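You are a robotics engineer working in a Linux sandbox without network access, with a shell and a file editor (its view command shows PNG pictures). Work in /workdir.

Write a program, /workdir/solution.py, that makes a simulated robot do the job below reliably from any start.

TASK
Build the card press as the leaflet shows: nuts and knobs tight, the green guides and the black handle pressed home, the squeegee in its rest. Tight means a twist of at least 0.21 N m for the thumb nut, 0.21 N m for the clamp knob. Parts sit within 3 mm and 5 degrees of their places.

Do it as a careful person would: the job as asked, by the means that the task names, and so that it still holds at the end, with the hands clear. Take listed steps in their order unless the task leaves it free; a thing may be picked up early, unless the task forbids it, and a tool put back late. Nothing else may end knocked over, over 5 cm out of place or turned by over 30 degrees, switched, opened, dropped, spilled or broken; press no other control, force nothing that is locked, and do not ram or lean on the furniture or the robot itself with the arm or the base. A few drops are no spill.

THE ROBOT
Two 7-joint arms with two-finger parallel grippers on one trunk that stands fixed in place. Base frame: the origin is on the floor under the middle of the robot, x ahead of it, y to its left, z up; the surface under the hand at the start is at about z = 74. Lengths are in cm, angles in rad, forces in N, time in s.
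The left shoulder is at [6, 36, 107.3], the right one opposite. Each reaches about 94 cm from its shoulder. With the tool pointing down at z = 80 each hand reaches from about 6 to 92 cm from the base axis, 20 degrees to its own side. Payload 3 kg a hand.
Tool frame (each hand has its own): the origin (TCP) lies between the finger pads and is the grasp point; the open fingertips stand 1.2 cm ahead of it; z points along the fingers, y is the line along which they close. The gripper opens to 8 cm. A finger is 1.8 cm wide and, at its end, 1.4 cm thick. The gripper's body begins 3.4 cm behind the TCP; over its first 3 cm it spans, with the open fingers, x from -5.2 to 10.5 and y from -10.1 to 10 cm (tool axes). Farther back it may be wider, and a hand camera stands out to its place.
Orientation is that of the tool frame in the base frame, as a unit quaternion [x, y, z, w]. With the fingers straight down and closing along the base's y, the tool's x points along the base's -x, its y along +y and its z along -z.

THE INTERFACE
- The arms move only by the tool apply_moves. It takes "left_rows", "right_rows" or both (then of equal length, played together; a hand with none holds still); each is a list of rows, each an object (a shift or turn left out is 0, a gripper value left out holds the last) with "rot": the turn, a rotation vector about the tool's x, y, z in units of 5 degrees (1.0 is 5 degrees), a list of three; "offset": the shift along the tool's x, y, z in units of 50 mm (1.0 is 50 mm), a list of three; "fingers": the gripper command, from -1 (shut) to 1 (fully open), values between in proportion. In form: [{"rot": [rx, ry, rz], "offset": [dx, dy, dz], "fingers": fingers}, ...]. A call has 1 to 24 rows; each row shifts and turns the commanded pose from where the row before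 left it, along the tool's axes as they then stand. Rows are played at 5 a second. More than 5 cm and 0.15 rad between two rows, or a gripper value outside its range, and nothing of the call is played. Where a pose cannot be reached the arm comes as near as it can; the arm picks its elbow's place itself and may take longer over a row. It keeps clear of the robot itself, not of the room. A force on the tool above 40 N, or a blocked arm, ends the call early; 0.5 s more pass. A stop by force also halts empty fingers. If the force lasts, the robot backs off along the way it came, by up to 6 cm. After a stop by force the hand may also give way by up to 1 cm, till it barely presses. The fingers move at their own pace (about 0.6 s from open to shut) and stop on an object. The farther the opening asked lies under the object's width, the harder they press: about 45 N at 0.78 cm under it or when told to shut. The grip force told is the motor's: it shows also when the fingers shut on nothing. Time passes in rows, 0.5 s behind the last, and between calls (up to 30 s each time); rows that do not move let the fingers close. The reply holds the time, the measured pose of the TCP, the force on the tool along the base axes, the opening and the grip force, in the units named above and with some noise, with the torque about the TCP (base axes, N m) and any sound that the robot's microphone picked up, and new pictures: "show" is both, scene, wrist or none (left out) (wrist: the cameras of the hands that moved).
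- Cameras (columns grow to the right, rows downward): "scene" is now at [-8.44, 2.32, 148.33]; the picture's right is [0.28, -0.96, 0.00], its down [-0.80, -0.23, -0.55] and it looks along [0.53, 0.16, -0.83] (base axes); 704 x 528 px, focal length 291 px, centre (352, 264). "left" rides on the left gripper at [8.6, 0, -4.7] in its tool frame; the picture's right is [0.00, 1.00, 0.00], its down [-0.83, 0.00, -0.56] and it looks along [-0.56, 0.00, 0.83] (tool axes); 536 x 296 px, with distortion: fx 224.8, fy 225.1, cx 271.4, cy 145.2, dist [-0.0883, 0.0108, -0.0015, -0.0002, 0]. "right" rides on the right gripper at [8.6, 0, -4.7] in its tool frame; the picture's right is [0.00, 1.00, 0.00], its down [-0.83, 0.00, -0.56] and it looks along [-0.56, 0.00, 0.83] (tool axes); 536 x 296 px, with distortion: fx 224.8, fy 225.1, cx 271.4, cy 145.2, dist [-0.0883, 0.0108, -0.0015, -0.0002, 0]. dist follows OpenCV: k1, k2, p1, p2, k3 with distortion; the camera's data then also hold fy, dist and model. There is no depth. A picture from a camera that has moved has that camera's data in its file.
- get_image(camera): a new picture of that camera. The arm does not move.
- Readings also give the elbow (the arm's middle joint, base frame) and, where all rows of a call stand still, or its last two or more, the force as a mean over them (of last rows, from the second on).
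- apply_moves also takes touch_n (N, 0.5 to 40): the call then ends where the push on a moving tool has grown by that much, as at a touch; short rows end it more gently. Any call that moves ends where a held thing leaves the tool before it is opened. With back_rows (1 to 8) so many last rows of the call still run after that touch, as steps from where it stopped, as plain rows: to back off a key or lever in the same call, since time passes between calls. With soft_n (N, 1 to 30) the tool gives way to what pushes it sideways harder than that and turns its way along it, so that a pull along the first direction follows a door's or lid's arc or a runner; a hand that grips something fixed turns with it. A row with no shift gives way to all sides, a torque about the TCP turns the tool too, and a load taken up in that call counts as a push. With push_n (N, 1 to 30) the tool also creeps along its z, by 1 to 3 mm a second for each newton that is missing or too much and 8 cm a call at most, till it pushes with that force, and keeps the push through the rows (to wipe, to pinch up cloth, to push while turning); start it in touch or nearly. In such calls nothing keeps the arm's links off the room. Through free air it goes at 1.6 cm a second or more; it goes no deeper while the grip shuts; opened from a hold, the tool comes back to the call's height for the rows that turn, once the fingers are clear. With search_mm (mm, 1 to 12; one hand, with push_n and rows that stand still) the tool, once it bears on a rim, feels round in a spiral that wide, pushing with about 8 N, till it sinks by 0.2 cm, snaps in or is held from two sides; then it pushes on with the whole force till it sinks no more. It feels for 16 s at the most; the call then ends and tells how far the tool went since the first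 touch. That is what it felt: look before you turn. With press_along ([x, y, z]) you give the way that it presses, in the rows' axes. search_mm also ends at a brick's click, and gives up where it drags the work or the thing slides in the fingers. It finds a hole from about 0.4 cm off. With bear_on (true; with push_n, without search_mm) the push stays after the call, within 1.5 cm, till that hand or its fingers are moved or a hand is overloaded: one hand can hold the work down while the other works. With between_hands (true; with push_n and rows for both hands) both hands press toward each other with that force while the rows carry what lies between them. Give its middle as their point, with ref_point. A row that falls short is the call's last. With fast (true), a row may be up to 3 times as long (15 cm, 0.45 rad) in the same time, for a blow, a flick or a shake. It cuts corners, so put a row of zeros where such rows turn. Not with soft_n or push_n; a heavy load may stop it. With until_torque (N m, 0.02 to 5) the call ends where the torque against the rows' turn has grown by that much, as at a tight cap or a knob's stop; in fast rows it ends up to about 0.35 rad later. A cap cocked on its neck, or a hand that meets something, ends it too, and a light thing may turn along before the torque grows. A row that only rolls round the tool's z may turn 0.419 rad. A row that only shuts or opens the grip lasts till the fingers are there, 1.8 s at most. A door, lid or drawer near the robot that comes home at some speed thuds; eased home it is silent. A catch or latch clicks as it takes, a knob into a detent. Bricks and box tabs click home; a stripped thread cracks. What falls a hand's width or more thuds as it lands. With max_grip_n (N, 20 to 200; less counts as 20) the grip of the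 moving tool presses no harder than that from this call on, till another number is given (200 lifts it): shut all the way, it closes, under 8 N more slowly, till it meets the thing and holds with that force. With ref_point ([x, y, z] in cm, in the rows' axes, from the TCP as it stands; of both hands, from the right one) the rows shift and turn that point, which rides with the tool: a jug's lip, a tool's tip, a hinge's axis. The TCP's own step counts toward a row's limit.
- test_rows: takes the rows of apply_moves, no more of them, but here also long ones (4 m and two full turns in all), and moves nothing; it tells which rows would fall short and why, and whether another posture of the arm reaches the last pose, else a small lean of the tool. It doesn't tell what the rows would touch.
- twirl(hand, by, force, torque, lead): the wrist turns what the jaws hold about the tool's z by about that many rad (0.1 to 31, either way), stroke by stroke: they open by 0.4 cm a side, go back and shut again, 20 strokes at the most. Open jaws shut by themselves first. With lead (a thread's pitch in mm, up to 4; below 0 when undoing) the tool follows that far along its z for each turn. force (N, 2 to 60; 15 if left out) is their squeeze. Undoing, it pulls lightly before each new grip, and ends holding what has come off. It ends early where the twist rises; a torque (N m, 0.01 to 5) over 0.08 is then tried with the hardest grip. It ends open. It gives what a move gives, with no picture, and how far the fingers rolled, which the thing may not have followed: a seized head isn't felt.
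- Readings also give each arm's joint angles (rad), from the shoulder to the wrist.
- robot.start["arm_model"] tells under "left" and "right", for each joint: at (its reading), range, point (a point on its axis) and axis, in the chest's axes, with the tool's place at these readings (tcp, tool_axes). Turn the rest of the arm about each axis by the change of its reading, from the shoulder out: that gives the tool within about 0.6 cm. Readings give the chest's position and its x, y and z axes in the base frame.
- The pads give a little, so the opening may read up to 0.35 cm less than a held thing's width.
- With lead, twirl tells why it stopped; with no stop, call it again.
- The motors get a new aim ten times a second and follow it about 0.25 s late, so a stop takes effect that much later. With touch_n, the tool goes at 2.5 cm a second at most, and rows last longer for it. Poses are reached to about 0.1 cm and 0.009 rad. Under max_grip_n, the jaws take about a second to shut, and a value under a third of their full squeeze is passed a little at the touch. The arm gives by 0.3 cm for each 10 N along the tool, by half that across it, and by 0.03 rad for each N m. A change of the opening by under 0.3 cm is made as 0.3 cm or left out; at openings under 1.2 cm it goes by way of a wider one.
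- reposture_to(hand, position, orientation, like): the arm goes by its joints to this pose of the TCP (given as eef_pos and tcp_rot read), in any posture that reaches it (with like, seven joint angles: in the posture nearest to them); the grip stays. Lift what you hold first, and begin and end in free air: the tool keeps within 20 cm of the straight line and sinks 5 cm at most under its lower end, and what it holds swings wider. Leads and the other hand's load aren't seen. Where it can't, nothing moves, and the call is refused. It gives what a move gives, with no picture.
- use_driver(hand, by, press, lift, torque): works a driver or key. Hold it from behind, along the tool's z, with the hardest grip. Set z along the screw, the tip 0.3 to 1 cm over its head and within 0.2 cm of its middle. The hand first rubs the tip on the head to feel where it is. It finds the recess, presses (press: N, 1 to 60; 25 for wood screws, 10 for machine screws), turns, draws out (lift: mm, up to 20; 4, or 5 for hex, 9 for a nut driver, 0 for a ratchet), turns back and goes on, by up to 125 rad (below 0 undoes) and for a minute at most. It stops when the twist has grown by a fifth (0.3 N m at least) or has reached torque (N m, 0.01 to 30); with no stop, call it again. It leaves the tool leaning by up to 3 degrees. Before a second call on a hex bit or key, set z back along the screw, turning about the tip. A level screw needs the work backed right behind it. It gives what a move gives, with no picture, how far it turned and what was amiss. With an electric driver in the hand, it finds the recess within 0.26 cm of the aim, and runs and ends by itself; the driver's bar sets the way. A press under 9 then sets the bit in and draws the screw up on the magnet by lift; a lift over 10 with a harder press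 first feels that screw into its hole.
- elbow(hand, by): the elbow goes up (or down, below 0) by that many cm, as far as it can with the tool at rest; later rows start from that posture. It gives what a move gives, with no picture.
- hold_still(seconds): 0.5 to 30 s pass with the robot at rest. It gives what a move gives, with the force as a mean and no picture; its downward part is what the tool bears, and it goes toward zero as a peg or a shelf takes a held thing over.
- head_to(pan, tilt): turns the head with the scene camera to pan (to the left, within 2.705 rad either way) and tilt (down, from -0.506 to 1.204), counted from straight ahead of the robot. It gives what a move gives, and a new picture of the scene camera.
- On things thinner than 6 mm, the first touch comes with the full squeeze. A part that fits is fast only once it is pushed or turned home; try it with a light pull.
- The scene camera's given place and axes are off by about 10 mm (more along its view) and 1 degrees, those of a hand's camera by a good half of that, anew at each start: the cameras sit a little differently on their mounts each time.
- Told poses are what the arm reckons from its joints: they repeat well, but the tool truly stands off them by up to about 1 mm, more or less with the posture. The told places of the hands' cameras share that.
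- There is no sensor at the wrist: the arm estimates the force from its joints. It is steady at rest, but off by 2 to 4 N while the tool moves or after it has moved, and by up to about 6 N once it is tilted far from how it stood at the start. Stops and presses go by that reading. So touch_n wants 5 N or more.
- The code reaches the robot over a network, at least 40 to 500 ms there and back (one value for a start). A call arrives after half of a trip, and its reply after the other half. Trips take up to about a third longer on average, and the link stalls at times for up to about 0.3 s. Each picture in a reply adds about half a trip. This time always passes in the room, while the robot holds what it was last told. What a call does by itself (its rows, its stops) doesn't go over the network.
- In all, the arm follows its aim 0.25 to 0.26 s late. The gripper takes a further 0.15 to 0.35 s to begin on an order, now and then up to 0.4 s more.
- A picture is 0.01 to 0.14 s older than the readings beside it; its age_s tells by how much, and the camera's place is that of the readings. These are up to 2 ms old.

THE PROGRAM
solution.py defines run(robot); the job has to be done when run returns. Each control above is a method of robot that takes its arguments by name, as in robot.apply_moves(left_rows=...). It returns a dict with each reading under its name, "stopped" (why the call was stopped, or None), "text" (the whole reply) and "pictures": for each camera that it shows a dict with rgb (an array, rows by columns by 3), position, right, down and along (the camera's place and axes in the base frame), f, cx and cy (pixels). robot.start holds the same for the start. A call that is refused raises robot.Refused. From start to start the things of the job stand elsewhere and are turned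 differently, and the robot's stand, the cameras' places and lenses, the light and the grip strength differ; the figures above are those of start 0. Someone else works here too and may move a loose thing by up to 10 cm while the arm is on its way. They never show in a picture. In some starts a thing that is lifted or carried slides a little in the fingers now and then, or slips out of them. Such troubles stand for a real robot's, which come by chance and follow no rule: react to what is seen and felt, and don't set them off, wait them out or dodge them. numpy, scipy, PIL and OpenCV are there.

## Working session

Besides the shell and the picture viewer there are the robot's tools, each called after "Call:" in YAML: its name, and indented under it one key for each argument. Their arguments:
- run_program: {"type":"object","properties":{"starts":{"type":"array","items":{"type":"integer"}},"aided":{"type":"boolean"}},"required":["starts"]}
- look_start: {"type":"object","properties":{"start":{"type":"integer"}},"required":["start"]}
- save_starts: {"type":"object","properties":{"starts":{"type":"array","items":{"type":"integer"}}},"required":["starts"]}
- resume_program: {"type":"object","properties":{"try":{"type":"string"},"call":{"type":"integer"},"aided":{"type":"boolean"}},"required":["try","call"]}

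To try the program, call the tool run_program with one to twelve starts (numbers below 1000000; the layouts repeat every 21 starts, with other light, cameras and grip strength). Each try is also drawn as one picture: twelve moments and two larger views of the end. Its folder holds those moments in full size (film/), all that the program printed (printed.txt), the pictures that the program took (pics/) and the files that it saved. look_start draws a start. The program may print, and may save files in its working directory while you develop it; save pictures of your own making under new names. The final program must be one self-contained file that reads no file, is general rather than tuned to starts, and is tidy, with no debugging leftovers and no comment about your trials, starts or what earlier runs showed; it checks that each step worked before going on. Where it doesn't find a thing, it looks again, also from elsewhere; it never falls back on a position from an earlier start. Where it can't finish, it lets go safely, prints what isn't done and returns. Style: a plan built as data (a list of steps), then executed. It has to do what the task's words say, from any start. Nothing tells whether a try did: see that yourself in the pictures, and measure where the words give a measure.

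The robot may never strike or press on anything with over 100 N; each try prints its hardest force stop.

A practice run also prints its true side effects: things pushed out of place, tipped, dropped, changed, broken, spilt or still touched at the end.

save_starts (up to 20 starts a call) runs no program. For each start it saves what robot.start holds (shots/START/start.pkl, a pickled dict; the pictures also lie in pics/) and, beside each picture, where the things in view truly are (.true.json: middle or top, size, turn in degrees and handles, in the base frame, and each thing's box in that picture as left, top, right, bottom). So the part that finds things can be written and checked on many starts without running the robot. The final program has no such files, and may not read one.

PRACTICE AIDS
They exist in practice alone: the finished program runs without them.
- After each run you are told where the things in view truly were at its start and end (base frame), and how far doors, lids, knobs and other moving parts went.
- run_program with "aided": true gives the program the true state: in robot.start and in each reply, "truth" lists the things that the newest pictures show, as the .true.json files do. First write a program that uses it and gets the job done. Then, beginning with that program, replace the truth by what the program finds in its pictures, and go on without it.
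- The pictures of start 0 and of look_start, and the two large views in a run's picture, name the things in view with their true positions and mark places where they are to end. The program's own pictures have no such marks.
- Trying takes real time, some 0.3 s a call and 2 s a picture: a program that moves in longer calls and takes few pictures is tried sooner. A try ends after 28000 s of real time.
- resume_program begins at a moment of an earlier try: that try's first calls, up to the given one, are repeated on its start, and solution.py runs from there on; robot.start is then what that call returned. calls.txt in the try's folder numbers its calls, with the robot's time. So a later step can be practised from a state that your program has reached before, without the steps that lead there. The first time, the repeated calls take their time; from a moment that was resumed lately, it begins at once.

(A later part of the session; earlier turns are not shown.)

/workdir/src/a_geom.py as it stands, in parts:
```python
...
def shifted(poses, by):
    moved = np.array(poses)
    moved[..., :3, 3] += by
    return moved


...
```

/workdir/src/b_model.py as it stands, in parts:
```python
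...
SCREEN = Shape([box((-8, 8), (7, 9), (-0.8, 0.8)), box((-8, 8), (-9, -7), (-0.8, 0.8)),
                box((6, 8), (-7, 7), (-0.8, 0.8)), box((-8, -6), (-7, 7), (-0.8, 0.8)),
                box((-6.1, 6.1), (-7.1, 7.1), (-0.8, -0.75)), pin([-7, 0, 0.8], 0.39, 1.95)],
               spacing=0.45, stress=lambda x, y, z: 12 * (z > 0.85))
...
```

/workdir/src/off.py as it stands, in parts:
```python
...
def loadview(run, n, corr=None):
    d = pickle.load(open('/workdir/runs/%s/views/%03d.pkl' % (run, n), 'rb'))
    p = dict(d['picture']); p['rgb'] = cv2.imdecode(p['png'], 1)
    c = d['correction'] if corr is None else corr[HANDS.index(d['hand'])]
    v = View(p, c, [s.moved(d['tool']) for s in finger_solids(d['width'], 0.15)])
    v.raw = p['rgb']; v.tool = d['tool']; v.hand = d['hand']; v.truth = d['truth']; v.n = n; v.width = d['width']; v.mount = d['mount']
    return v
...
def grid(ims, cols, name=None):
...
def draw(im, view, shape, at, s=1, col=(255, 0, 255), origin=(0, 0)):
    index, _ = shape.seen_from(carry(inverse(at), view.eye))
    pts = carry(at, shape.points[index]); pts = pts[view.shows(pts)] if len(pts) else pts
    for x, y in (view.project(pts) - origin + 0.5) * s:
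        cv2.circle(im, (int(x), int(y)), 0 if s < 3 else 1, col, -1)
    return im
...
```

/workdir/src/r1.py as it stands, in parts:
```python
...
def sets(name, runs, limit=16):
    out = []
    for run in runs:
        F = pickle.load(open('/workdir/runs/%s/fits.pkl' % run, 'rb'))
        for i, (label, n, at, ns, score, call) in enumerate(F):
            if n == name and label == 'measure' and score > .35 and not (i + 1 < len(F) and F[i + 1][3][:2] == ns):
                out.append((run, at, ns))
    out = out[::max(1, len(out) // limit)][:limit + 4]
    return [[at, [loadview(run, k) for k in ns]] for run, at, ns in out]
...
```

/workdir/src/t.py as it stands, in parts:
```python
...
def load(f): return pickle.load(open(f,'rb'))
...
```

View /workdir/v/a.png

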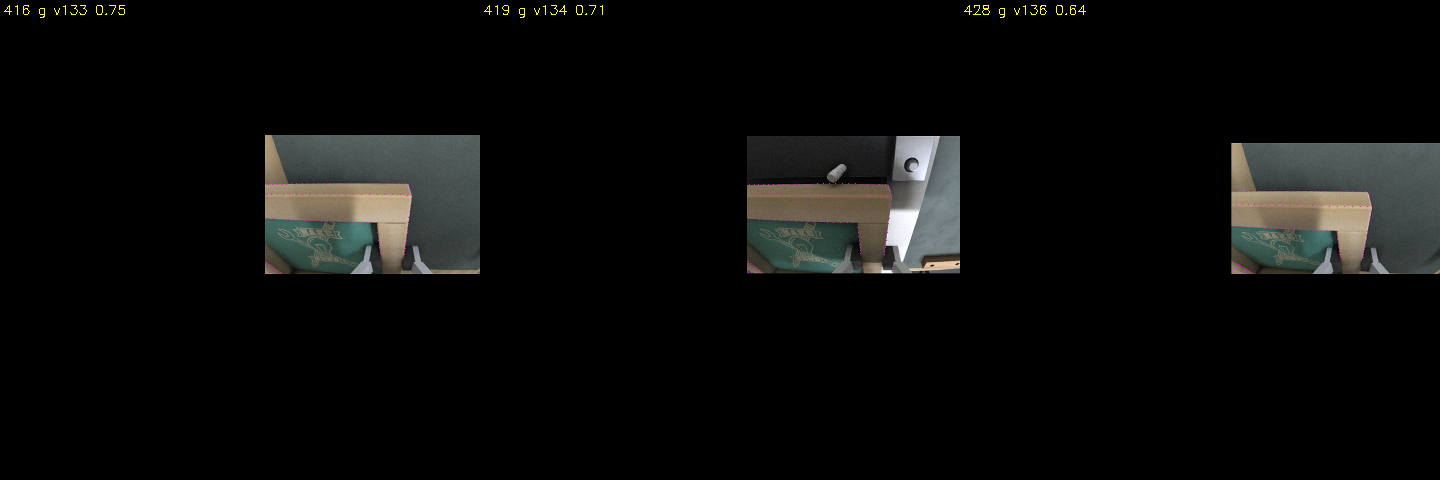

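```bash
cd /workdir/src; cat > t5.py <<'E'
from off import *
ims = []
for k in (4, 3):
    run = '016_start%d' % k
    F = [f for f in pickle.load(open('/workdir/runs/%s/fits.pkl' % run, 'rb')) if f[1] == 'screen']
    i = [f[0] for f in F].index('grip'); at = F[i - 1][2]; v = loadview(run, F[i][3][0])
    ims.append(draw(cv2.resize(v.raw, None, fx=1.4, fy=1.4, interpolation=cv2.INTER_CUBIC), v, SCREEN, shifted(at, 3 * Z), 1.4))
    v = loadview(run, F[i - 1][3][2]); ims.append(draw(cv2.resize(v.raw, None, fx=1.4, fy=1.4, interpolation=cv2.INTER_CUBIC), v, SCREEN, at, 1.4))
grid(ims, 2, 'a')
E
python3 t5.py; grep -h -A0 "grip screen" ../runs/016_start{3,8,14,15}/log.txt | sed 's/^[^]]*] //' | awk 'NR%3==1' | head -14; cat r1.py | head -50
```

```text
grip screen [0.87 0.88 0.65] [0.96 7.98 0.63] change [-0.03 -0.03 -0.  ] [-0.  -0.2  0.1]
--
grip screen [0.84 0.88 0.62] [0.97 7.98 0.68] change [-0.02  0.01  0.01] [-0.  -0.4  0.1]
--
grip screen [0.88 0.88 0.66] [0.94 7.99 0.59] change [-0.02 -0.04 -0.07] [-0.5 -0.1 -0. ]
--
grip screen [0.87 0.87 0.64] [0.98 7.99 0.58] change [-0.01 -0.03 -0.04] [-0.3 -0.3 -0. ]
--
grip screen [0.85 0.87 0.63] [0.95 7.98 0.64] change [-0.01 -0.01  0.01] [ 0.  -0.2  0. ]
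--
grip screen [0.85 0.86 0.61] [1.02 7.99 0.63] change [-0.01 -0.03 -0.03] [-0.2 -0.1  0.1]
--
grip screen [0.86 0.87 0.63] [0.98 7.98 0.64] change [-0.01 -0.07  0.01] [ 0.  -0.3  0.1]
--
from off import *
import time
def sets(name, runs, limit=16):
    out = []
    for run in runs:
        F = pickle.load(open('/workdir/runs/%s/fits.pkl' % run, 'rb'))
        for i, (label, n, at, ns, score, call) in enumerate(F):
            if n == name and label == 'measure' and score > .35 and not (i + 1 < len(F) and F[i + 1][3][:2] == ns):
                out.append((run, at, ns))
    out = out[::max(1, len(out) // limit)][:limit + 4]
    return [[at, [loadview(run, k) for k in ns]] for run, at, ns in out]
def plate(a, b, h, hx, r, c=0.0):
    return Shape([box((-a, a), (-b, b), (-h, h))], [rim([hx * e, 0, h * f], r, Z * f) for e in SIDES for f in SIDES])
M = dict(
 block=(lambda a, b, h, nw, nz, hx, r: Shape([box((-a, a), (-b, b), (-h, nz)), box((-a, -nw), (-b, b), (nz, h)), box((nw, a), (-b, b), (nz, h))], [rim([hx * e, 0, h * f], r, Z * f) for e in SIDES for f in SIDES]), [3.2, 1.2, .97, .55, -.1, 2.1, .45]),
 cover=(plate, [3.2, 1.2, .44, 2.1, .45]), bar=(plate, [8, 2, .44, 5.5, .36]),
 nut=(lambda R, h, r, hub, hole: Shape([lathed([(-h, R), (h, R)]), lathed([(hub, r), (-h, r)])], [rim(h * Z, hole), rim(hub * Z, hole, -Z)]), [1.38, .5, .8, -1, .41]),
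 knob=(lambda R, h, r, hub, hole: Shape([lathed([(-h, R), (h, R)], sides=7), lathed([(hub, r), (-h, r)])], [rim(h * Z, hole), rim(hub * Z, hole, -Z)]), [1.4, .6, .7, -1.2, .31]),
 guide=(lambda R, h, r, z1, z2, r2, rs, zs: Shape([lathed([(-h, R), (h, R)]), lathed([(h, r), (z1, r), (z2, r2)]), lathed([(zs, rs - .09), (zs + .15, rs), (-h, rs)])], spacing=0.2), [1.29, .2, .69, 1.4, 2, .48, .38, -1.3]),
 beam=(lambda a, b, z0, z1, lx, l0, l1, sx, top, ax, az: Shape([box((-a, a), (-b, b), (z0, z1)), box((lx, -a), (-b, b), (l0, l1))] + [lathed([(0, 0.45), (11.65 - b, 0.45)], [ax, b * s, az], Y * s) for s in SIDES] + [pin([sx, 5.5 * s, z1], 0.3, top) for s in SIDES], spacing=0.4), [2, 9.1, -.8, 1, -4.2, -1, -.6, -1.3, 3.4, 1.3, .5]),
)
def refine(make, p, S, spread=(2, 20)):
    p = np.array(p, float)
    def score(p, keep=False):
        sh = make(*p); t = []
        for s in S:
            at = fit(sh, s[0], s[1], (2, 1.5), spread); t.append(edge_score(sh, at, s[1]))
            if keep: s[0] = at
        return np.mean(t)
    s0 = best = score(p, True)
    for step in (.06, .03, .015):
        for k in range(len(p)):
            for sgn in (1, -1):
                moved = False
                while True:
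                    q = p.copy(); q[k] += sgn * step; sc = score(q)
                    if sc <= best + 5e-4: break
                    p, best, moved = q, score(q, True), True
                if moved: break
    return '%.3f -> %.3f n=%d %s' % (s0, best, len(S), [round(float(x), 3) for x in p])
def work(name):
    runs = [os.path.basename(r) for r in sorted(glob.glob('/workdir/runs/01[15]_*'))]
    return name + ' ' + str(M[name][1]) + '\n   ' + refine(*M[name], sets(name, runs))
if __name__ == '__main__':
    from multiprocessing import Pool
    for o in Pool(2).imap(work, sys.argv[1:] or list(M)): print(o, flush=True)
```

View /workdir/v/a.png

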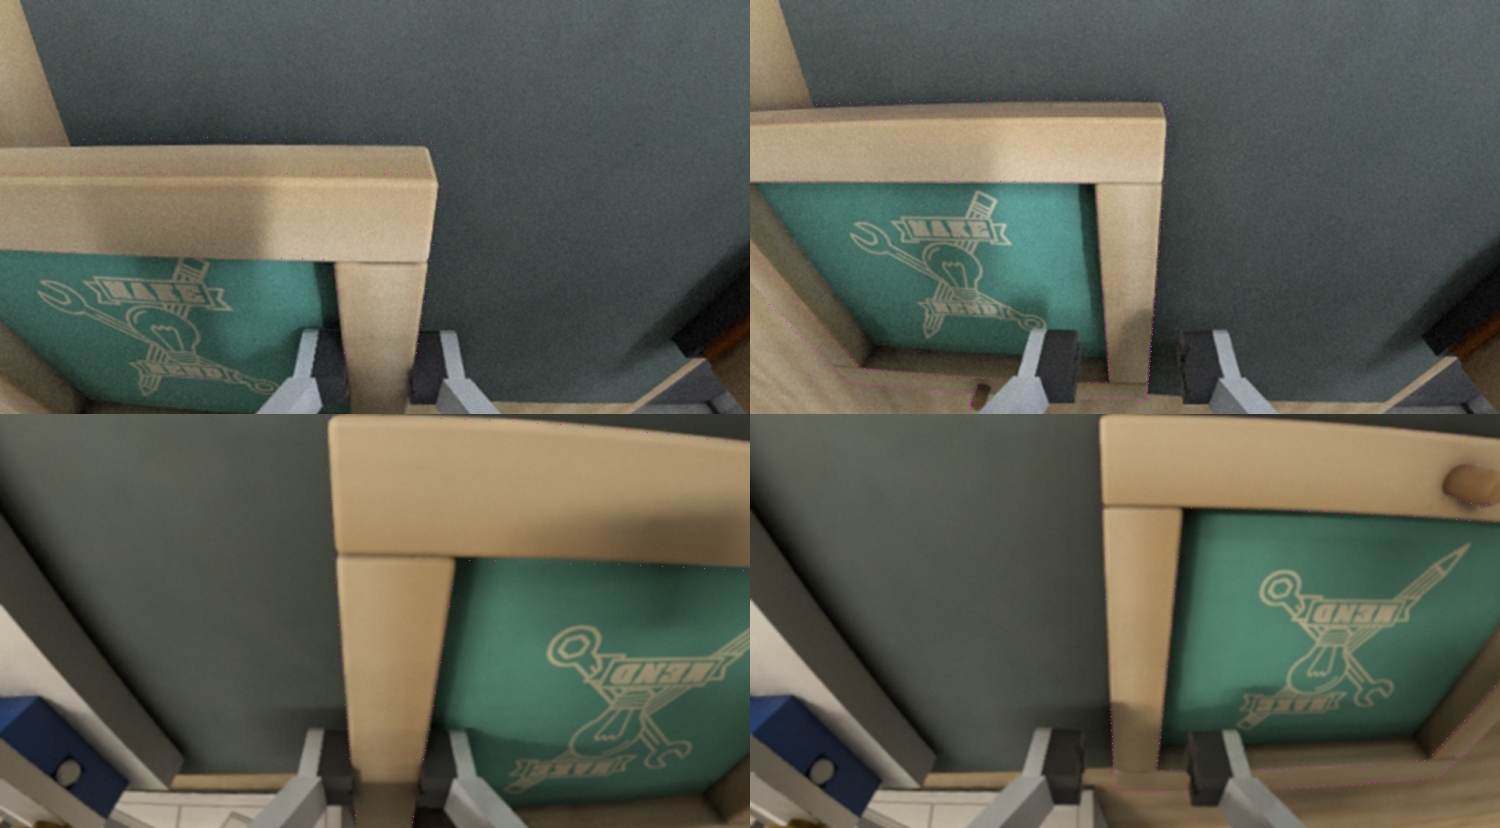

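```bash
cd /workdir/src && wc -l *.py && cat a_geom.py b_model.py b_model2.py
```

```text
   212 a_geom.py
    95 b_model.py
   129 b_model2.py
   158 c_view.py
    35 cal0.py
    34 cal1.py
   326 d_find.py
    58 dev_pre.py
   272 e_arm.py
    11 ed.py
    50 explib.py
    38 f1.py
   232 f_world.py
   159 g_plan.py
   251 h_skill.py
    40 k_run.py
    31 m1.py
    21 m2.py
    49 meas.py
    26 meas2.py
    24 meas3.py
    46 off.py
    36 p1.py
     9 p2.py
    46 r1.py
     8 r2.py
     5 res.py
    18 st.py
    53 t.py
    17 t1.py
    10 t2.py
    21 t3.py
    11 t4.py
     9 t5.py
     8 vf.py
     7 vt.py
     3 vv.py
    10 x_data.py
    10 x_e1.py
     1 x_opt.py
    21 x_run.py
  2600 total
"""Build the card press as its leaflet shows.

Lengths are in cm, angles in degrees unless said otherwise, and a pose is a 4 x 4 matrix.
Every part is a model of convex solids whose edges are fitted to the hand cameras' pictures.
"""
import itertools
import re
from dataclasses import dataclass, field
from functools import cached_property

import cv2
import numpy as np
from scipy import ndimage
from scipy.spatial.transform import Rotation

X, Y, Z = np.eye(3)
HANDS = ("left", "right")


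class Setback(Exception):
    """A step did not work this time."""


# ---------------------------------------------------------------- geometry

def unit(v):
    v = np.asarray(v, float)
    return v / (np.linalg.norm(v, axis=-1, keepdims=True) + 1e-12)


def length(v):
    return np.linalg.norm(v, axis=-1)


def turn(vector):
    """The rotation matrix of a rotation vector."""
    return Rotation.from_rotvec(vector, degrees=True).as_matrix()


def turn_vector(rot):
    return Rotation.from_matrix(rot[..., :3, :3]).as_rotvec(degrees=True)


def angle(a, b):
    return np.degrees(np.arccos(np.clip((unit(a) * unit(b)).sum(-1), -1, 1)))


def swing(a, b):
    """The least rotation that takes direction a to direction b."""
    axis = np.cross(unit(a), unit(b))
    if length(axis) < 1e-9:
        axis = np.cross(a, [0.3, 0.5, 0.8])
    return turn(unit(axis) * angle(a, b))


def heading(v):
    return np.degrees(np.arctan2(v[..., 1], v[..., 0]))


def wrap(degrees):
    return (degrees + 180) % 360 - 180


def pose(at=(0, 0, 0), rot=np.eye(3)):
    matrix = np.eye(4)
    matrix[:3, :3], matrix[:3, 3] = rot[:3, :3], at
    return matrix


def inverse(matrix):
    return np.linalg.inv(matrix)


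def carry(matrix, points):
    return np.asarray(points, float) @ matrix[:3, :3].T + matrix[:3, 3]


def shifted(poses, by):
    moved = np.array(poses)
    moved[..., :3, 3] += by
    return moved


def nudged(matrix, step):
    """The pose shifted and turned along its own axes; step holds cm, then degrees."""
    return matrix @ pose(step[:3], turn(step[3:]))


def difference(a, b):
    """The step that nudges pose a to pose b."""
    between = inverse(a) @ b
    return np.r_[between[:3, 3], turn_vector(between)]


class Solid:
    """A convex body through a stack of rings, each with the same number of corners."""

    def __init__(self, rings):
        self.rings = rings = np.array(rings, float)
        self.corners = rings.reshape(-1, 3)
        self.centre = self.corners.mean(0)
        self.radius = length(self.corners - self.centre).max()
        onward = np.roll(rings, -1, 1)
        sides = unit(np.cross(onward[1:] - rings[:-1], rings[1:] - onward[:-1]))
        self.sides = sides * np.sign((sides * (rings[1:] - self.centre)).sum(-1))[..., None]
        ends = rings[[0, -1]]
        caps = unit(np.cross(ends[:, 1] - ends[:, 0], ends[:, 2] - ends[:, 0]))
        self.caps = caps * np.sign((caps * (ends[:, 0] - self.centre)).sum(-1))[:, None]
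        self.normals = np.vstack([self.sides.reshape(-1, 3), self.caps])
        self.offsets = (self.normals * np.vstack([rings[1:].reshape(-1, 3), ends[:, 0]])).sum(1)

    def moved(self, matrix):
        return Solid(carry(matrix, self.rings))

    def gap(self, points):
        """How far the points lie outside at least; below zero inside."""
        return (points @ self.normals.T - self.offsets).max(-1)

    def hides(self, points, eye, grow=-0.02):
        """Which of the points the body hides from the eye."""
        start = points @ self.normals.T - self.offsets - grow
        rate = (eye - points) @ self.normals.T
        rate = np.where(abs(rate) < 1e-9, 1e-9, rate)
        share = -start / rate
        enter = np.where(rate < 0, share, 0).max(1, initial=0)
        leave = np.where(rate > 0, share, 1).min(1, initial=1)
        return enter < leave

    def edges(self):
        """For every edge: its two ends and the normals of its two faces."""
        rings, count = self.rings, self.rings.shape[1]
        faces = np.concatenate([np.tile(self.caps[0], (1, count, 1)), self.sides,
                                np.tile(self.caps[1], (1, count, 1))])
        around = np.stack([rings, np.roll(rings, -1, 1), faces[:-1], faces[1:]], 2)
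        along = np.stack([rings[:-1], rings[1:], self.sides, np.roll(self.sides, 1, 1)], 2)
        return np.vstack([around.reshape(-1, 4, 3), along.reshape(-1, 4, 3)])

    def skin(self, spacing):
        """Points spread over the surface."""
        def between(a, b):
            return np.linspace(a, b, 2 + int(length(a - b).max() / spacing))
        rings = np.concatenate(between(self.rings, np.roll(self.rings, -1, 1))[:-1], 1)
        stack = [rings[0] * 0 + rings[0].mean(0), *rings, rings[-1] * 0 + rings[-1].mean(0)]
        points = np.vstack([self.corners] + [between(a, b).reshape(-1, 3)
                                             for a, b in zip(stack, stack[1:])])
        return points[np.unique(np.round(points / spacing * 1.3), axis=0, return_index=True)[1]]


def oblong(xs, ys, z):
    return [[xs[0], ys[0], z], [xs[1], ys[0], z], [xs[1], ys[1], z], [xs[0], ys[1], z]]


def box(xs, ys, zs):
    return Solid([oblong(xs, ys, z) for z in zs])


def circle(radius, z, sides=24):
    around = np.arange(sides) * 2 * np.pi / sides
    return np.stack([radius * np.cos(around), radius * np.sin(around), np.full(sides, z)], 1)


def lathed(profile, at=(0, 0, 0), axis=Z, sides=24):
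    """A round body from (height, radius) pairs."""
    return Solid(carry(pose(at, swing(Z, axis)), [circle(r, z, sides) for z, r in profile]))


def outline(points, normal=Z):
    """A closed line on a face, in the form of edges."""
    points = np.asarray(points, float)
    normals = np.tile(normal, (len(points), 1))
    return np.stack([points, np.roll(points, -1, 0), normals, normals], 1)


def rim(at, radius, normal=Z):
    return outline(circle(radius, 0, 16) + at, normal)


class Shape:
    """Solids and the lines on their faces, with points along all edges.
    stress(x, y, z) gives more weight to small details that tell which way round the shape lies."""

    def __init__(self, solids, marks=(), spacing=0.27, stress=lambda x, y, z: 0):
        self.solids = solids
        self.corners = np.vstack([solid.corners for solid in solids])
        self.radius = length(self.corners).max()
        groups = [solid.edges() for solid in solids] + list(marks)
        edges = np.vstack(groups)
        owner = np.repeat(np.arange(len(groups)), [len(group) for group in groups])
        span = edges[:, 1] - edges[:, 0]
        counts = 1 + (length(span) / spacing).astype(int)
        index = np.repeat(np.arange(len(edges)), counts)
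        share = np.concatenate([(np.arange(n) + 0.5) / n for n in counts])
        points = edges[index, 0] + span[index] * share[:, None]
        free = np.ones(len(points), bool)
        for number, solid in enumerate(solids):
            free &= (solid.gap(points) > 0.01) | (owner[index] == number)
        free |= owner[index] >= len(solids)
        index = index[free]
        self.points, self.tangents = points[free], unit(span[index])
        self.faces = edges[index, 2:]
        self.weights = length(span[index]) / counts[index] / spacing * (1 + stress(*self.points.T))
        self.marked = owner[index] >= len(solids)
        self.sharp = self.marked | (angle(self.faces[:, 0], self.faces[:, 1]) > 60)

    def seen_from(self, eye):
        """The edge points that show from the eye, and which of them lie on a contour."""
        facing = (self.faces * unit(eye - self.points)[:, None]).sum(-1)
        contour = (facing[:, 0] > 0) != (facing[:, 1] > 0)
        index = np.flatnonzero(contour | self.sharp & (facing.min(1) > 0.12))
        for solid in self.solids:
            index = index[~solid.hides(self.points[index], eye)]
        return index, contour[index]


# ---------------------------------------------------------------- the kit
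# The base's frame lies in the middle of its top, with x toward the hinge.

TABLE_HEIGHT = 74.0
MAT_TOP, TABLE_TOP = -2.02, -2.9
SIDES = (-1, 1)
GUIDE_HOLES = np.array([[-5.5, 9.8, 0], [-9.7, 5.5, 0], [-9.7, -5.5, 0], [-5.5, -9.8, 0]])


def pin(at, radius, top):
    return lathed([(0, radius), (top - at[2] - 0.14, radius), (top - at[2], radius - 0.1)], at)


def slot(at):
    """The four walls of a stand for the squeegee."""
    walls = [box((0.41 * side, 0.88 * side), (-5.58, 5.58), (0, 1.28)) for side in SIDES]
    walls += [box((-0.41, 0.41), (5.12 * side, 5.58 * side), (0, 1.28)) for side in SIDES]
    return [wall.moved(pose(at)) for wall in walls]


BASE = Shape([box((-14.5, 14.5), (-13.5, 13.5), (-1.8, 0)), *slot([-13, 0, 0]),
              *(pin([x, 10.5 * side, 0], 0.39, top) for x, top in ((8.4, 3.15), (12.6, 4.4)) for side in SIDES)],
             [rim(hole, 0.44) for hole in GUIDE_HOLES], spacing=0.6)
TABLE = box((-19.5, 70), (-85, 85), (TABLE_TOP - 3, TABLE_TOP))
MAT = box((-16.5, 16.5), (-43, 43), (TABLE_TOP, MAT_TOP))
RACK = box((-13.9, -11.1), (-39.3, -18.7), (MAT_TOP, MAT_TOP + 1.45))
HOLDER = slot([-13.5, 29, MAT_TOP])
LEAFLET = Solid([[[0, y, 0], [15.2, y, 26.2], [15.2, y, 0]] for y in (-21.2, 21.2)])

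BLOCK = Shape([box((-3.18, 3.18), (-1.18, 1.18), (-0.97, -0.1)),
               box((-3.18, -0.56), (-1.18, 1.18), (-0.1, 0.97)),
               box((0.56, 3.18), (-1.18, 1.18), (-0.1, 0.97))],
              [rim([2.1 * end, 0, 0.97 * face], 0.46, Z * face) for end in SIDES for face in SIDES],
              stress=lambda x, y, z: 2 * (abs(x) < 0.6))
COVER = Shape([box((-3.19, 3.19), (-1.2, 1.2), (-0.41, 0.41))],
              [rim([2.1 * end, 0, 0.41 * face], 0.46, Z * face) for end in SIDES for face in SIDES])
BAR = Shape([box((-8, 8), (-2, 2), (-0.4, 0.4))],
            [rim([5.5 * end, 0, 0.4 * face], 0.38, Z * face) for end in SIDES for face in SIDES])
NUT = Shape([lathed([(-0.5, 1.38), (0.5, 1.38)]), lathed([(-1, 0.82), (-0.5, 0.82)])],
            [rim(0.5 * Z, 0.44), rim(-Z, 0.44, -Z)])
KNOB = Shape([lathed([(-0.6, 1.4), (0.6, 1.4)], sides=7), lathed([(-1.2, 0.75), (-0.6, 0.75)])],
             [rim(0.6 * Z, 0.32), rim(-1.2 * Z, 0.32, -Z)])
GUIDE = Shape([lathed([(-0.2, 1.29), (0.2, 1.29)]), lathed([(0.2, 0.7), (1.4, 0.7), (2, 0.5)]),
               lathed([(-1.3, 0.29), (-1.15, 0.38), (-0.2, 0.38)])], spacing=0.2)
HANDLE = Shape([lathed([(-0.6, 1.08), (-0.45, 1.2), (0.45, 1.2), (0.6, 1.08)]),
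                lathed([(-2, 0.86), (-0.6, 0.86)])], spacing=0.2)
BEAM = Shape([box((-2, 2), (-9.1, 9.1), (-0.8, 1)), box((-4.2, -2), (-9.1, 9.1), (-1, -0.6))]
             + [lathed([(0, 0.45), (2.55, 0.45)], [1.3, 9.1 * side, 0.5], Y * side) for side in SIDES]
             + [pin([-1.3, 5.5 * side, 1], 0.3, 3.4) for side in SIDES], spacing=0.4)
SCREEN = Shape([box((-8, 8), (7, 9), (-0.8, 0.8)), box((-8, 8), (-9, -7), (-0.8, 0.8)),
                box((6, 8), (-7, 7), (-0.8, 0.8)), box((-8, -6), (-7, 7), (-0.8, 0.8)),
                box((-6.1, 6.1), (-7.1, 7.1), (-0.8, -0.75)), pin([-7, 0, 0.8], 0.39, 1.95)],
               spacing=0.45, stress=lambda x, y, z: 12 * (z > 0.85))
SQUEEGEE = Shape([Solid([oblong((-w, w), (-4.95, 4.95), z) for z, w in ((-2, 0.76), (1.95, 0.76))]),
                  box((-0.3, 0.3), (-4.95, 4.95), (-3.5, -2))], spacing=0.35)


# ---------------------------------------------------------------- the hand, in the tool's frame

PAD = 0.3 * Z
DOWN = np.diag([-1.0, 1.0, -1.0])
PALM = [Solid([oblong((-2, 2), (-10.2, 10.2), -3.4), oblong((-3.1, 3.1), (-10.4, 10.4), -11)]),
        box((-5.3, -2), (-2.1, 2.1), (-8.2, -4.2)),
        Solid([[[7.2, y, -5.9], [9.1, y, -4.5], [11.3, y, -7], [9.5, y, -8.4]] for y in (-1.7, 1.7)]),
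        Solid([[[2, y, -8.5], [8, y, -6.5], [8, y, -8], [2, y, -10.2]] for y in (-0.6, 0.6)]),
        box((-3.8, 3.8), (-10, 10), (-15.5, -11)),
        lathed([(-30, 4.7), (-11, 4.7)], sides=12)]


def finger_solids(width, grow=0.0):
    solids = []
    for side in SIDES:
        def ring(x, inner, outer, z):
            ys = (side * (width / 2 + inner - grow), side * (width / 2 + outer + grow))
            return oblong((-x - grow, x + grow), ys, z)
        solids += [Solid([ring(0.9, 0, 1.4, 1.2 + grow), ring(0.9, 0, 1.5, -0.6 - grow)]),
                   Solid([ring(0.9, 0.9, 1.5, -0.6), ring(1, 1.5, 2.6, -2.3)]),
                   Solid([ring(1.05, 0.8, 2.6, -2.2 + grow), ring(1.05, 0.8, 2.7, -3.4)])]
    return solids


PALM_POINTS = np.vstack([solid.skin(spacing) for solid, spacing in zip(PALM, (1.5, 1, 1, 2, 3, 3))])
FINGER_POINTS = np.vstack([solid.skin(0.55) for solid in finger_solids(0.002)])


def finger_points(width):
    """Points on both fingers, for one opening or for an array of them."""
    return FINGER_POINTS + np.multiply.outer(np.asarray(width) / 2, np.sign(FINGER_POINTS) * Y)


def tool_turn(yaw, pitch=0.0):
    """The tool pointing down, leaned about its closing line and then turned about the vertical."""
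    return turn(Z * yaw) @ turn(Y * pitch) @ DOWN


# ---------------------------------------------------------------- the parts

ANY_PITCH, SOME_PITCH = range(-180, 180, 10), range(-50, 51, 10)


@dataclass
class Hold:
    """A family of grasps: at these points of a part, closing along these lines, with the point so far
    ahead of the TCP, and with the tool pitched about the closing line."""
    points: list
    lines: list
    width: float
    depths: tuple
    pitches: range
    cost: float = 0


@dataclass(eq=False)
class Kind:
    """A sort of part. painted: the solids that have its colour; fold: how many turns about z look alike;
    lies: its directions that may point up when it lies loose; twins: turns after which it looks nearly
    the same; axial: it is put in with the first of its holds, along its axis; slack: how far off its
    lie it may be let go."""
    name: str
    shape: Shape
    colour: str
    painted: list
    fold: int
    lies: list
    holds: list
    twins: list = ()
    two_sided: bool = False
    axial: bool = False
    slack: float = 0

    def __post_init__(self):
        shape = self.shape
        self.vivid = self.colour in ("blue", "red", "yellow", "green")
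        self.painted = [shape.solids[k] for k in self.painted]
        self.paint = np.vstack([0.2 * solid.centre + 0.8 * solid.skin(shape.radius / 6) for solid in self.painted])
        self.skin = np.vstack([solid.skin(max(0.4, shape.radius / 12)) for solid in shape.solids])
        self.middle = (shape.corners.min(0) + shape.corners.max(0)) / 2
        self.symmetries = np.array([pose(rot=turn(Z * spin * 360 / self.fold) @ turn(X * 180 * flip))
                                    for spin in range(self.fold) for flip in range(1 + self.two_sided)])
        self.rests = [self.grounded(pose(rot=swing(up, Z))) for up in self.lies]
        self.ups = np.vstack([self.symmetries[:, :3, :3] @ up for up in self.lies])
        spiral = np.arange(300) + 0.5
        leans = turn(np.outer(137.5 * spiral, Z)) @ turn(np.outer(np.degrees(np.arccos(1 - spiral / 150)), Y))
        self.turns = (leans[:, None] @ turn(np.outer(np.arange(0, 360 / self.fold - 7, 15), Z))).reshape(-1, 3, 3)
        self.grasps, self.widths, self.costs, self.fitting = map(np.array, zip(*self.list_grasps()))

    def lookalikes(self, at):
        """Poses that are easily taken for this one."""
        turns = [turn(twin) for twin in self.twins] + [turn(180 * at[2, :3])] * (self.fold != 2)
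        return [at @ pose(self.middle, rot) @ pose(-self.middle) for rot in turns]

    def levelled(self, at):
        """The part tipped from this pose into the nearest way in which it can lie."""
        ups = self.ups @ at[:3, :3].T
        return pose(at[:3, 3], swing(ups[ups[:, 2].argmax()], Z) @ at[:3, :3])

    def grounded(self, at):
        """The part lowered from this pose to a floor at height zero."""
        return shifted(at, -Z * carry(at, self.shape.corners)[:, 2].min())

    def list_grasps(self):
        """For each grasp: the tool in the part's frame, its width and cost, and if it can put the part in."""
        for hold in self.holds:
            fingers = finger_points(hold.width + 0.1)
            for point, line, depth, pitch in itertools.product(hold.points, hold.lines, hold.depths, hold.pitches):
                rot = (swing(Y, line) if line[2] else turn(Z * (heading(line) - 90))) @ tool_turn(0, pitch)
                tool = pose(point - depth * rot[:, 2], rot)
                skin, tips = carry(inverse(tool), self.skin), carry(tool, fingers)
                if (self.shape.radius < 3 or all(solid.gap(skin).min() > 0.3 for solid in PALM[:3])) \
                        and all(solid.gap(tips).min() > 0.02 for solid in self.shape.solids):
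                    yield (tool, hold.width, hold.cost + 3 * abs(depth - hold.depths[0]),
                           not self.axial or hold is self.holds[0])

    def tools(self, at):
        """The tool poses of all grasps of the part at this pose, by grasp and by symmetry."""
        if self.fold > 12 and abs(at[2, 2]) < 0.999:
            at = at @ pose(rot=turn(Z * heading(at[2, :3])))
        return at @ self.symmetries @ self.grasps[:, None]


def leaning(degrees):
    return turn(Y * degrees) @ Z


MIDDLE = [(0, 0, 0)]
KINDS = {kind.name: kind for kind in (
    Kind("screen", SCREEN, "teal", [4], 1, [Z],
         [Hold([(x, y, 0) for x in (-1, 1) for y in (-8, 8)], [Y, -Y], 2, (0.65, 0.95), SOME_PITCH),
          Hold([(7, 0, 0), (-7, -2.5, 0), (-7, 2.5, 0)], [X, -X], 2, (0.65, 0.95), SOME_PITCH, 1)]),
    Kind("beam", BEAM, "black", [0, 1], 1, [Z],
         [Hold([(0, 0, 0.3)], [X, -X], 4, (0.55, 0.9, 1.25, 1.4), SOME_PITCH),
          Hold([(0, -3, 0.3), (0, 3, 0.3)], [X, -X], 4, (0.55, 0.9), SOME_PITCH, 5)]),
    Kind("bar", BAR, "pale", [0], 2, [Z],
         [Hold(MIDDLE, [Y], 4, (0.9, 1.1), SOME_PITCH),
          Hold([(-3, 0, 0), (3, 0, 0)], [Y], 4, (0.9, 1.1), SOME_PITCH, 4)], two_sided=True),
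    Kind("squeegee", SQUEEGEE, "wood", [0], 2, [Z, X, Y],
         [Hold([(0, 0, 1)], [X], 1.6, (0.3,), SOME_PITCH),
          Hold([(0, -3, 0.6), (0, 3, 0.6)], [X], 1.6, (0.6,), SOME_PITCH, 2),
          Hold([(0, -3.3, -0.78), (0, 3.3, -0.78)], [Z, -Z], 5.45, (0.7, 1.2), range(-180, 180, 15), 2)], slack=3),
    Kind("block", BLOCK, "blue", [0, 1, 2], 2, [Z, Y, -Z],
         [Hold(MIDDLE, [Y], 2.4, (0.5, 0.85), ANY_PITCH), Hold(MIDDLE, [X], 6.4, (0.5, 0.85), ANY_PITCH, 1),
          Hold([(-1.9, 0, 0), (1.9, 0, 0)], [Y, Z, -Z], 2.4, (0.85,), range(-180, 180, 15), 3)],
         twins=[180 * X, 90 * X, -90 * X], slack=14),
    Kind("nut", NUT, "yellow", [0, 1], 24, [Z, X, -Z],
         [Hold(MIDDLE, [Y], 2.76, (0.55, 0.8), [0]),
          Hold([(0, 0, 0), (0, 0, -0.45)], [Y], 2.76, (0.5, 0.85), ANY_PITCH, 1)],
         twins=[180 * X], axial=True, slack=14),
    Kind("knob", KNOB, "red", [0, 1], 7, [Z, X, -Z],
         [Hold([(0.07, 0, 0)], [X, -X], 2.66, (0.45, 0.8), [0]),
          Hold([(0.07, 0, 0), (0.07, 0, -0.4)], [X, -X], 2.66, (0.5, 0.85), ANY_PITCH, 1),
          Hold([(-0.2, 0, 0), (-0.2, 0, -0.4)], [Y, -Y], 2.73, (0.5, 0.85), ANY_PITCH, 1.5)],
         twins=[180 * X], axial=True, slack=14),
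    Kind("guide", GUIDE, "green", [0, 1, 2], 24, [leaning(48), leaning(114)],
         [Hold([(0, 0, 1.2)], [Y], 1.38, (0.35,), [0]), Hold(MIDDLE, [Y], 2.58, (0.5, 0.75, 0.92), ANY_PITCH, 1),
          Hold([(0, 0, -1.25)], [Y], 0.76, (0.6,), range(-120, 121, 10), 5)],
         axial=True, slack=8),
    Kind("cover", COVER, "pale", [0], 2, [Z, Y],
         [Hold(MIDDLE, [Y], 2.4, (0.9, 1.1), SOME_PITCH), Hold(MIDDLE, [X], 6.4, (0.9, 1.1, 1.4), ANY_PITCH, 1),
          Hold([(-2, 0, 0), (2, 0, 0)], [Y], 2.4, (0.9, 1.1), SOME_PITCH, 3)], two_sided=True, slack=40),
    Kind("handle", HANDLE, "black", [0, 1], 24, [Z, leaning(78), -Z],
         [Hold(MIDDLE, [Y], 2.4, (0.3,), [0]), Hold(MIDDLE, [Y], 2.4, (0.4, 0.8), ANY_PITCH, 1)],
         twins=[180 * X], axial=True, slack=10))}
```

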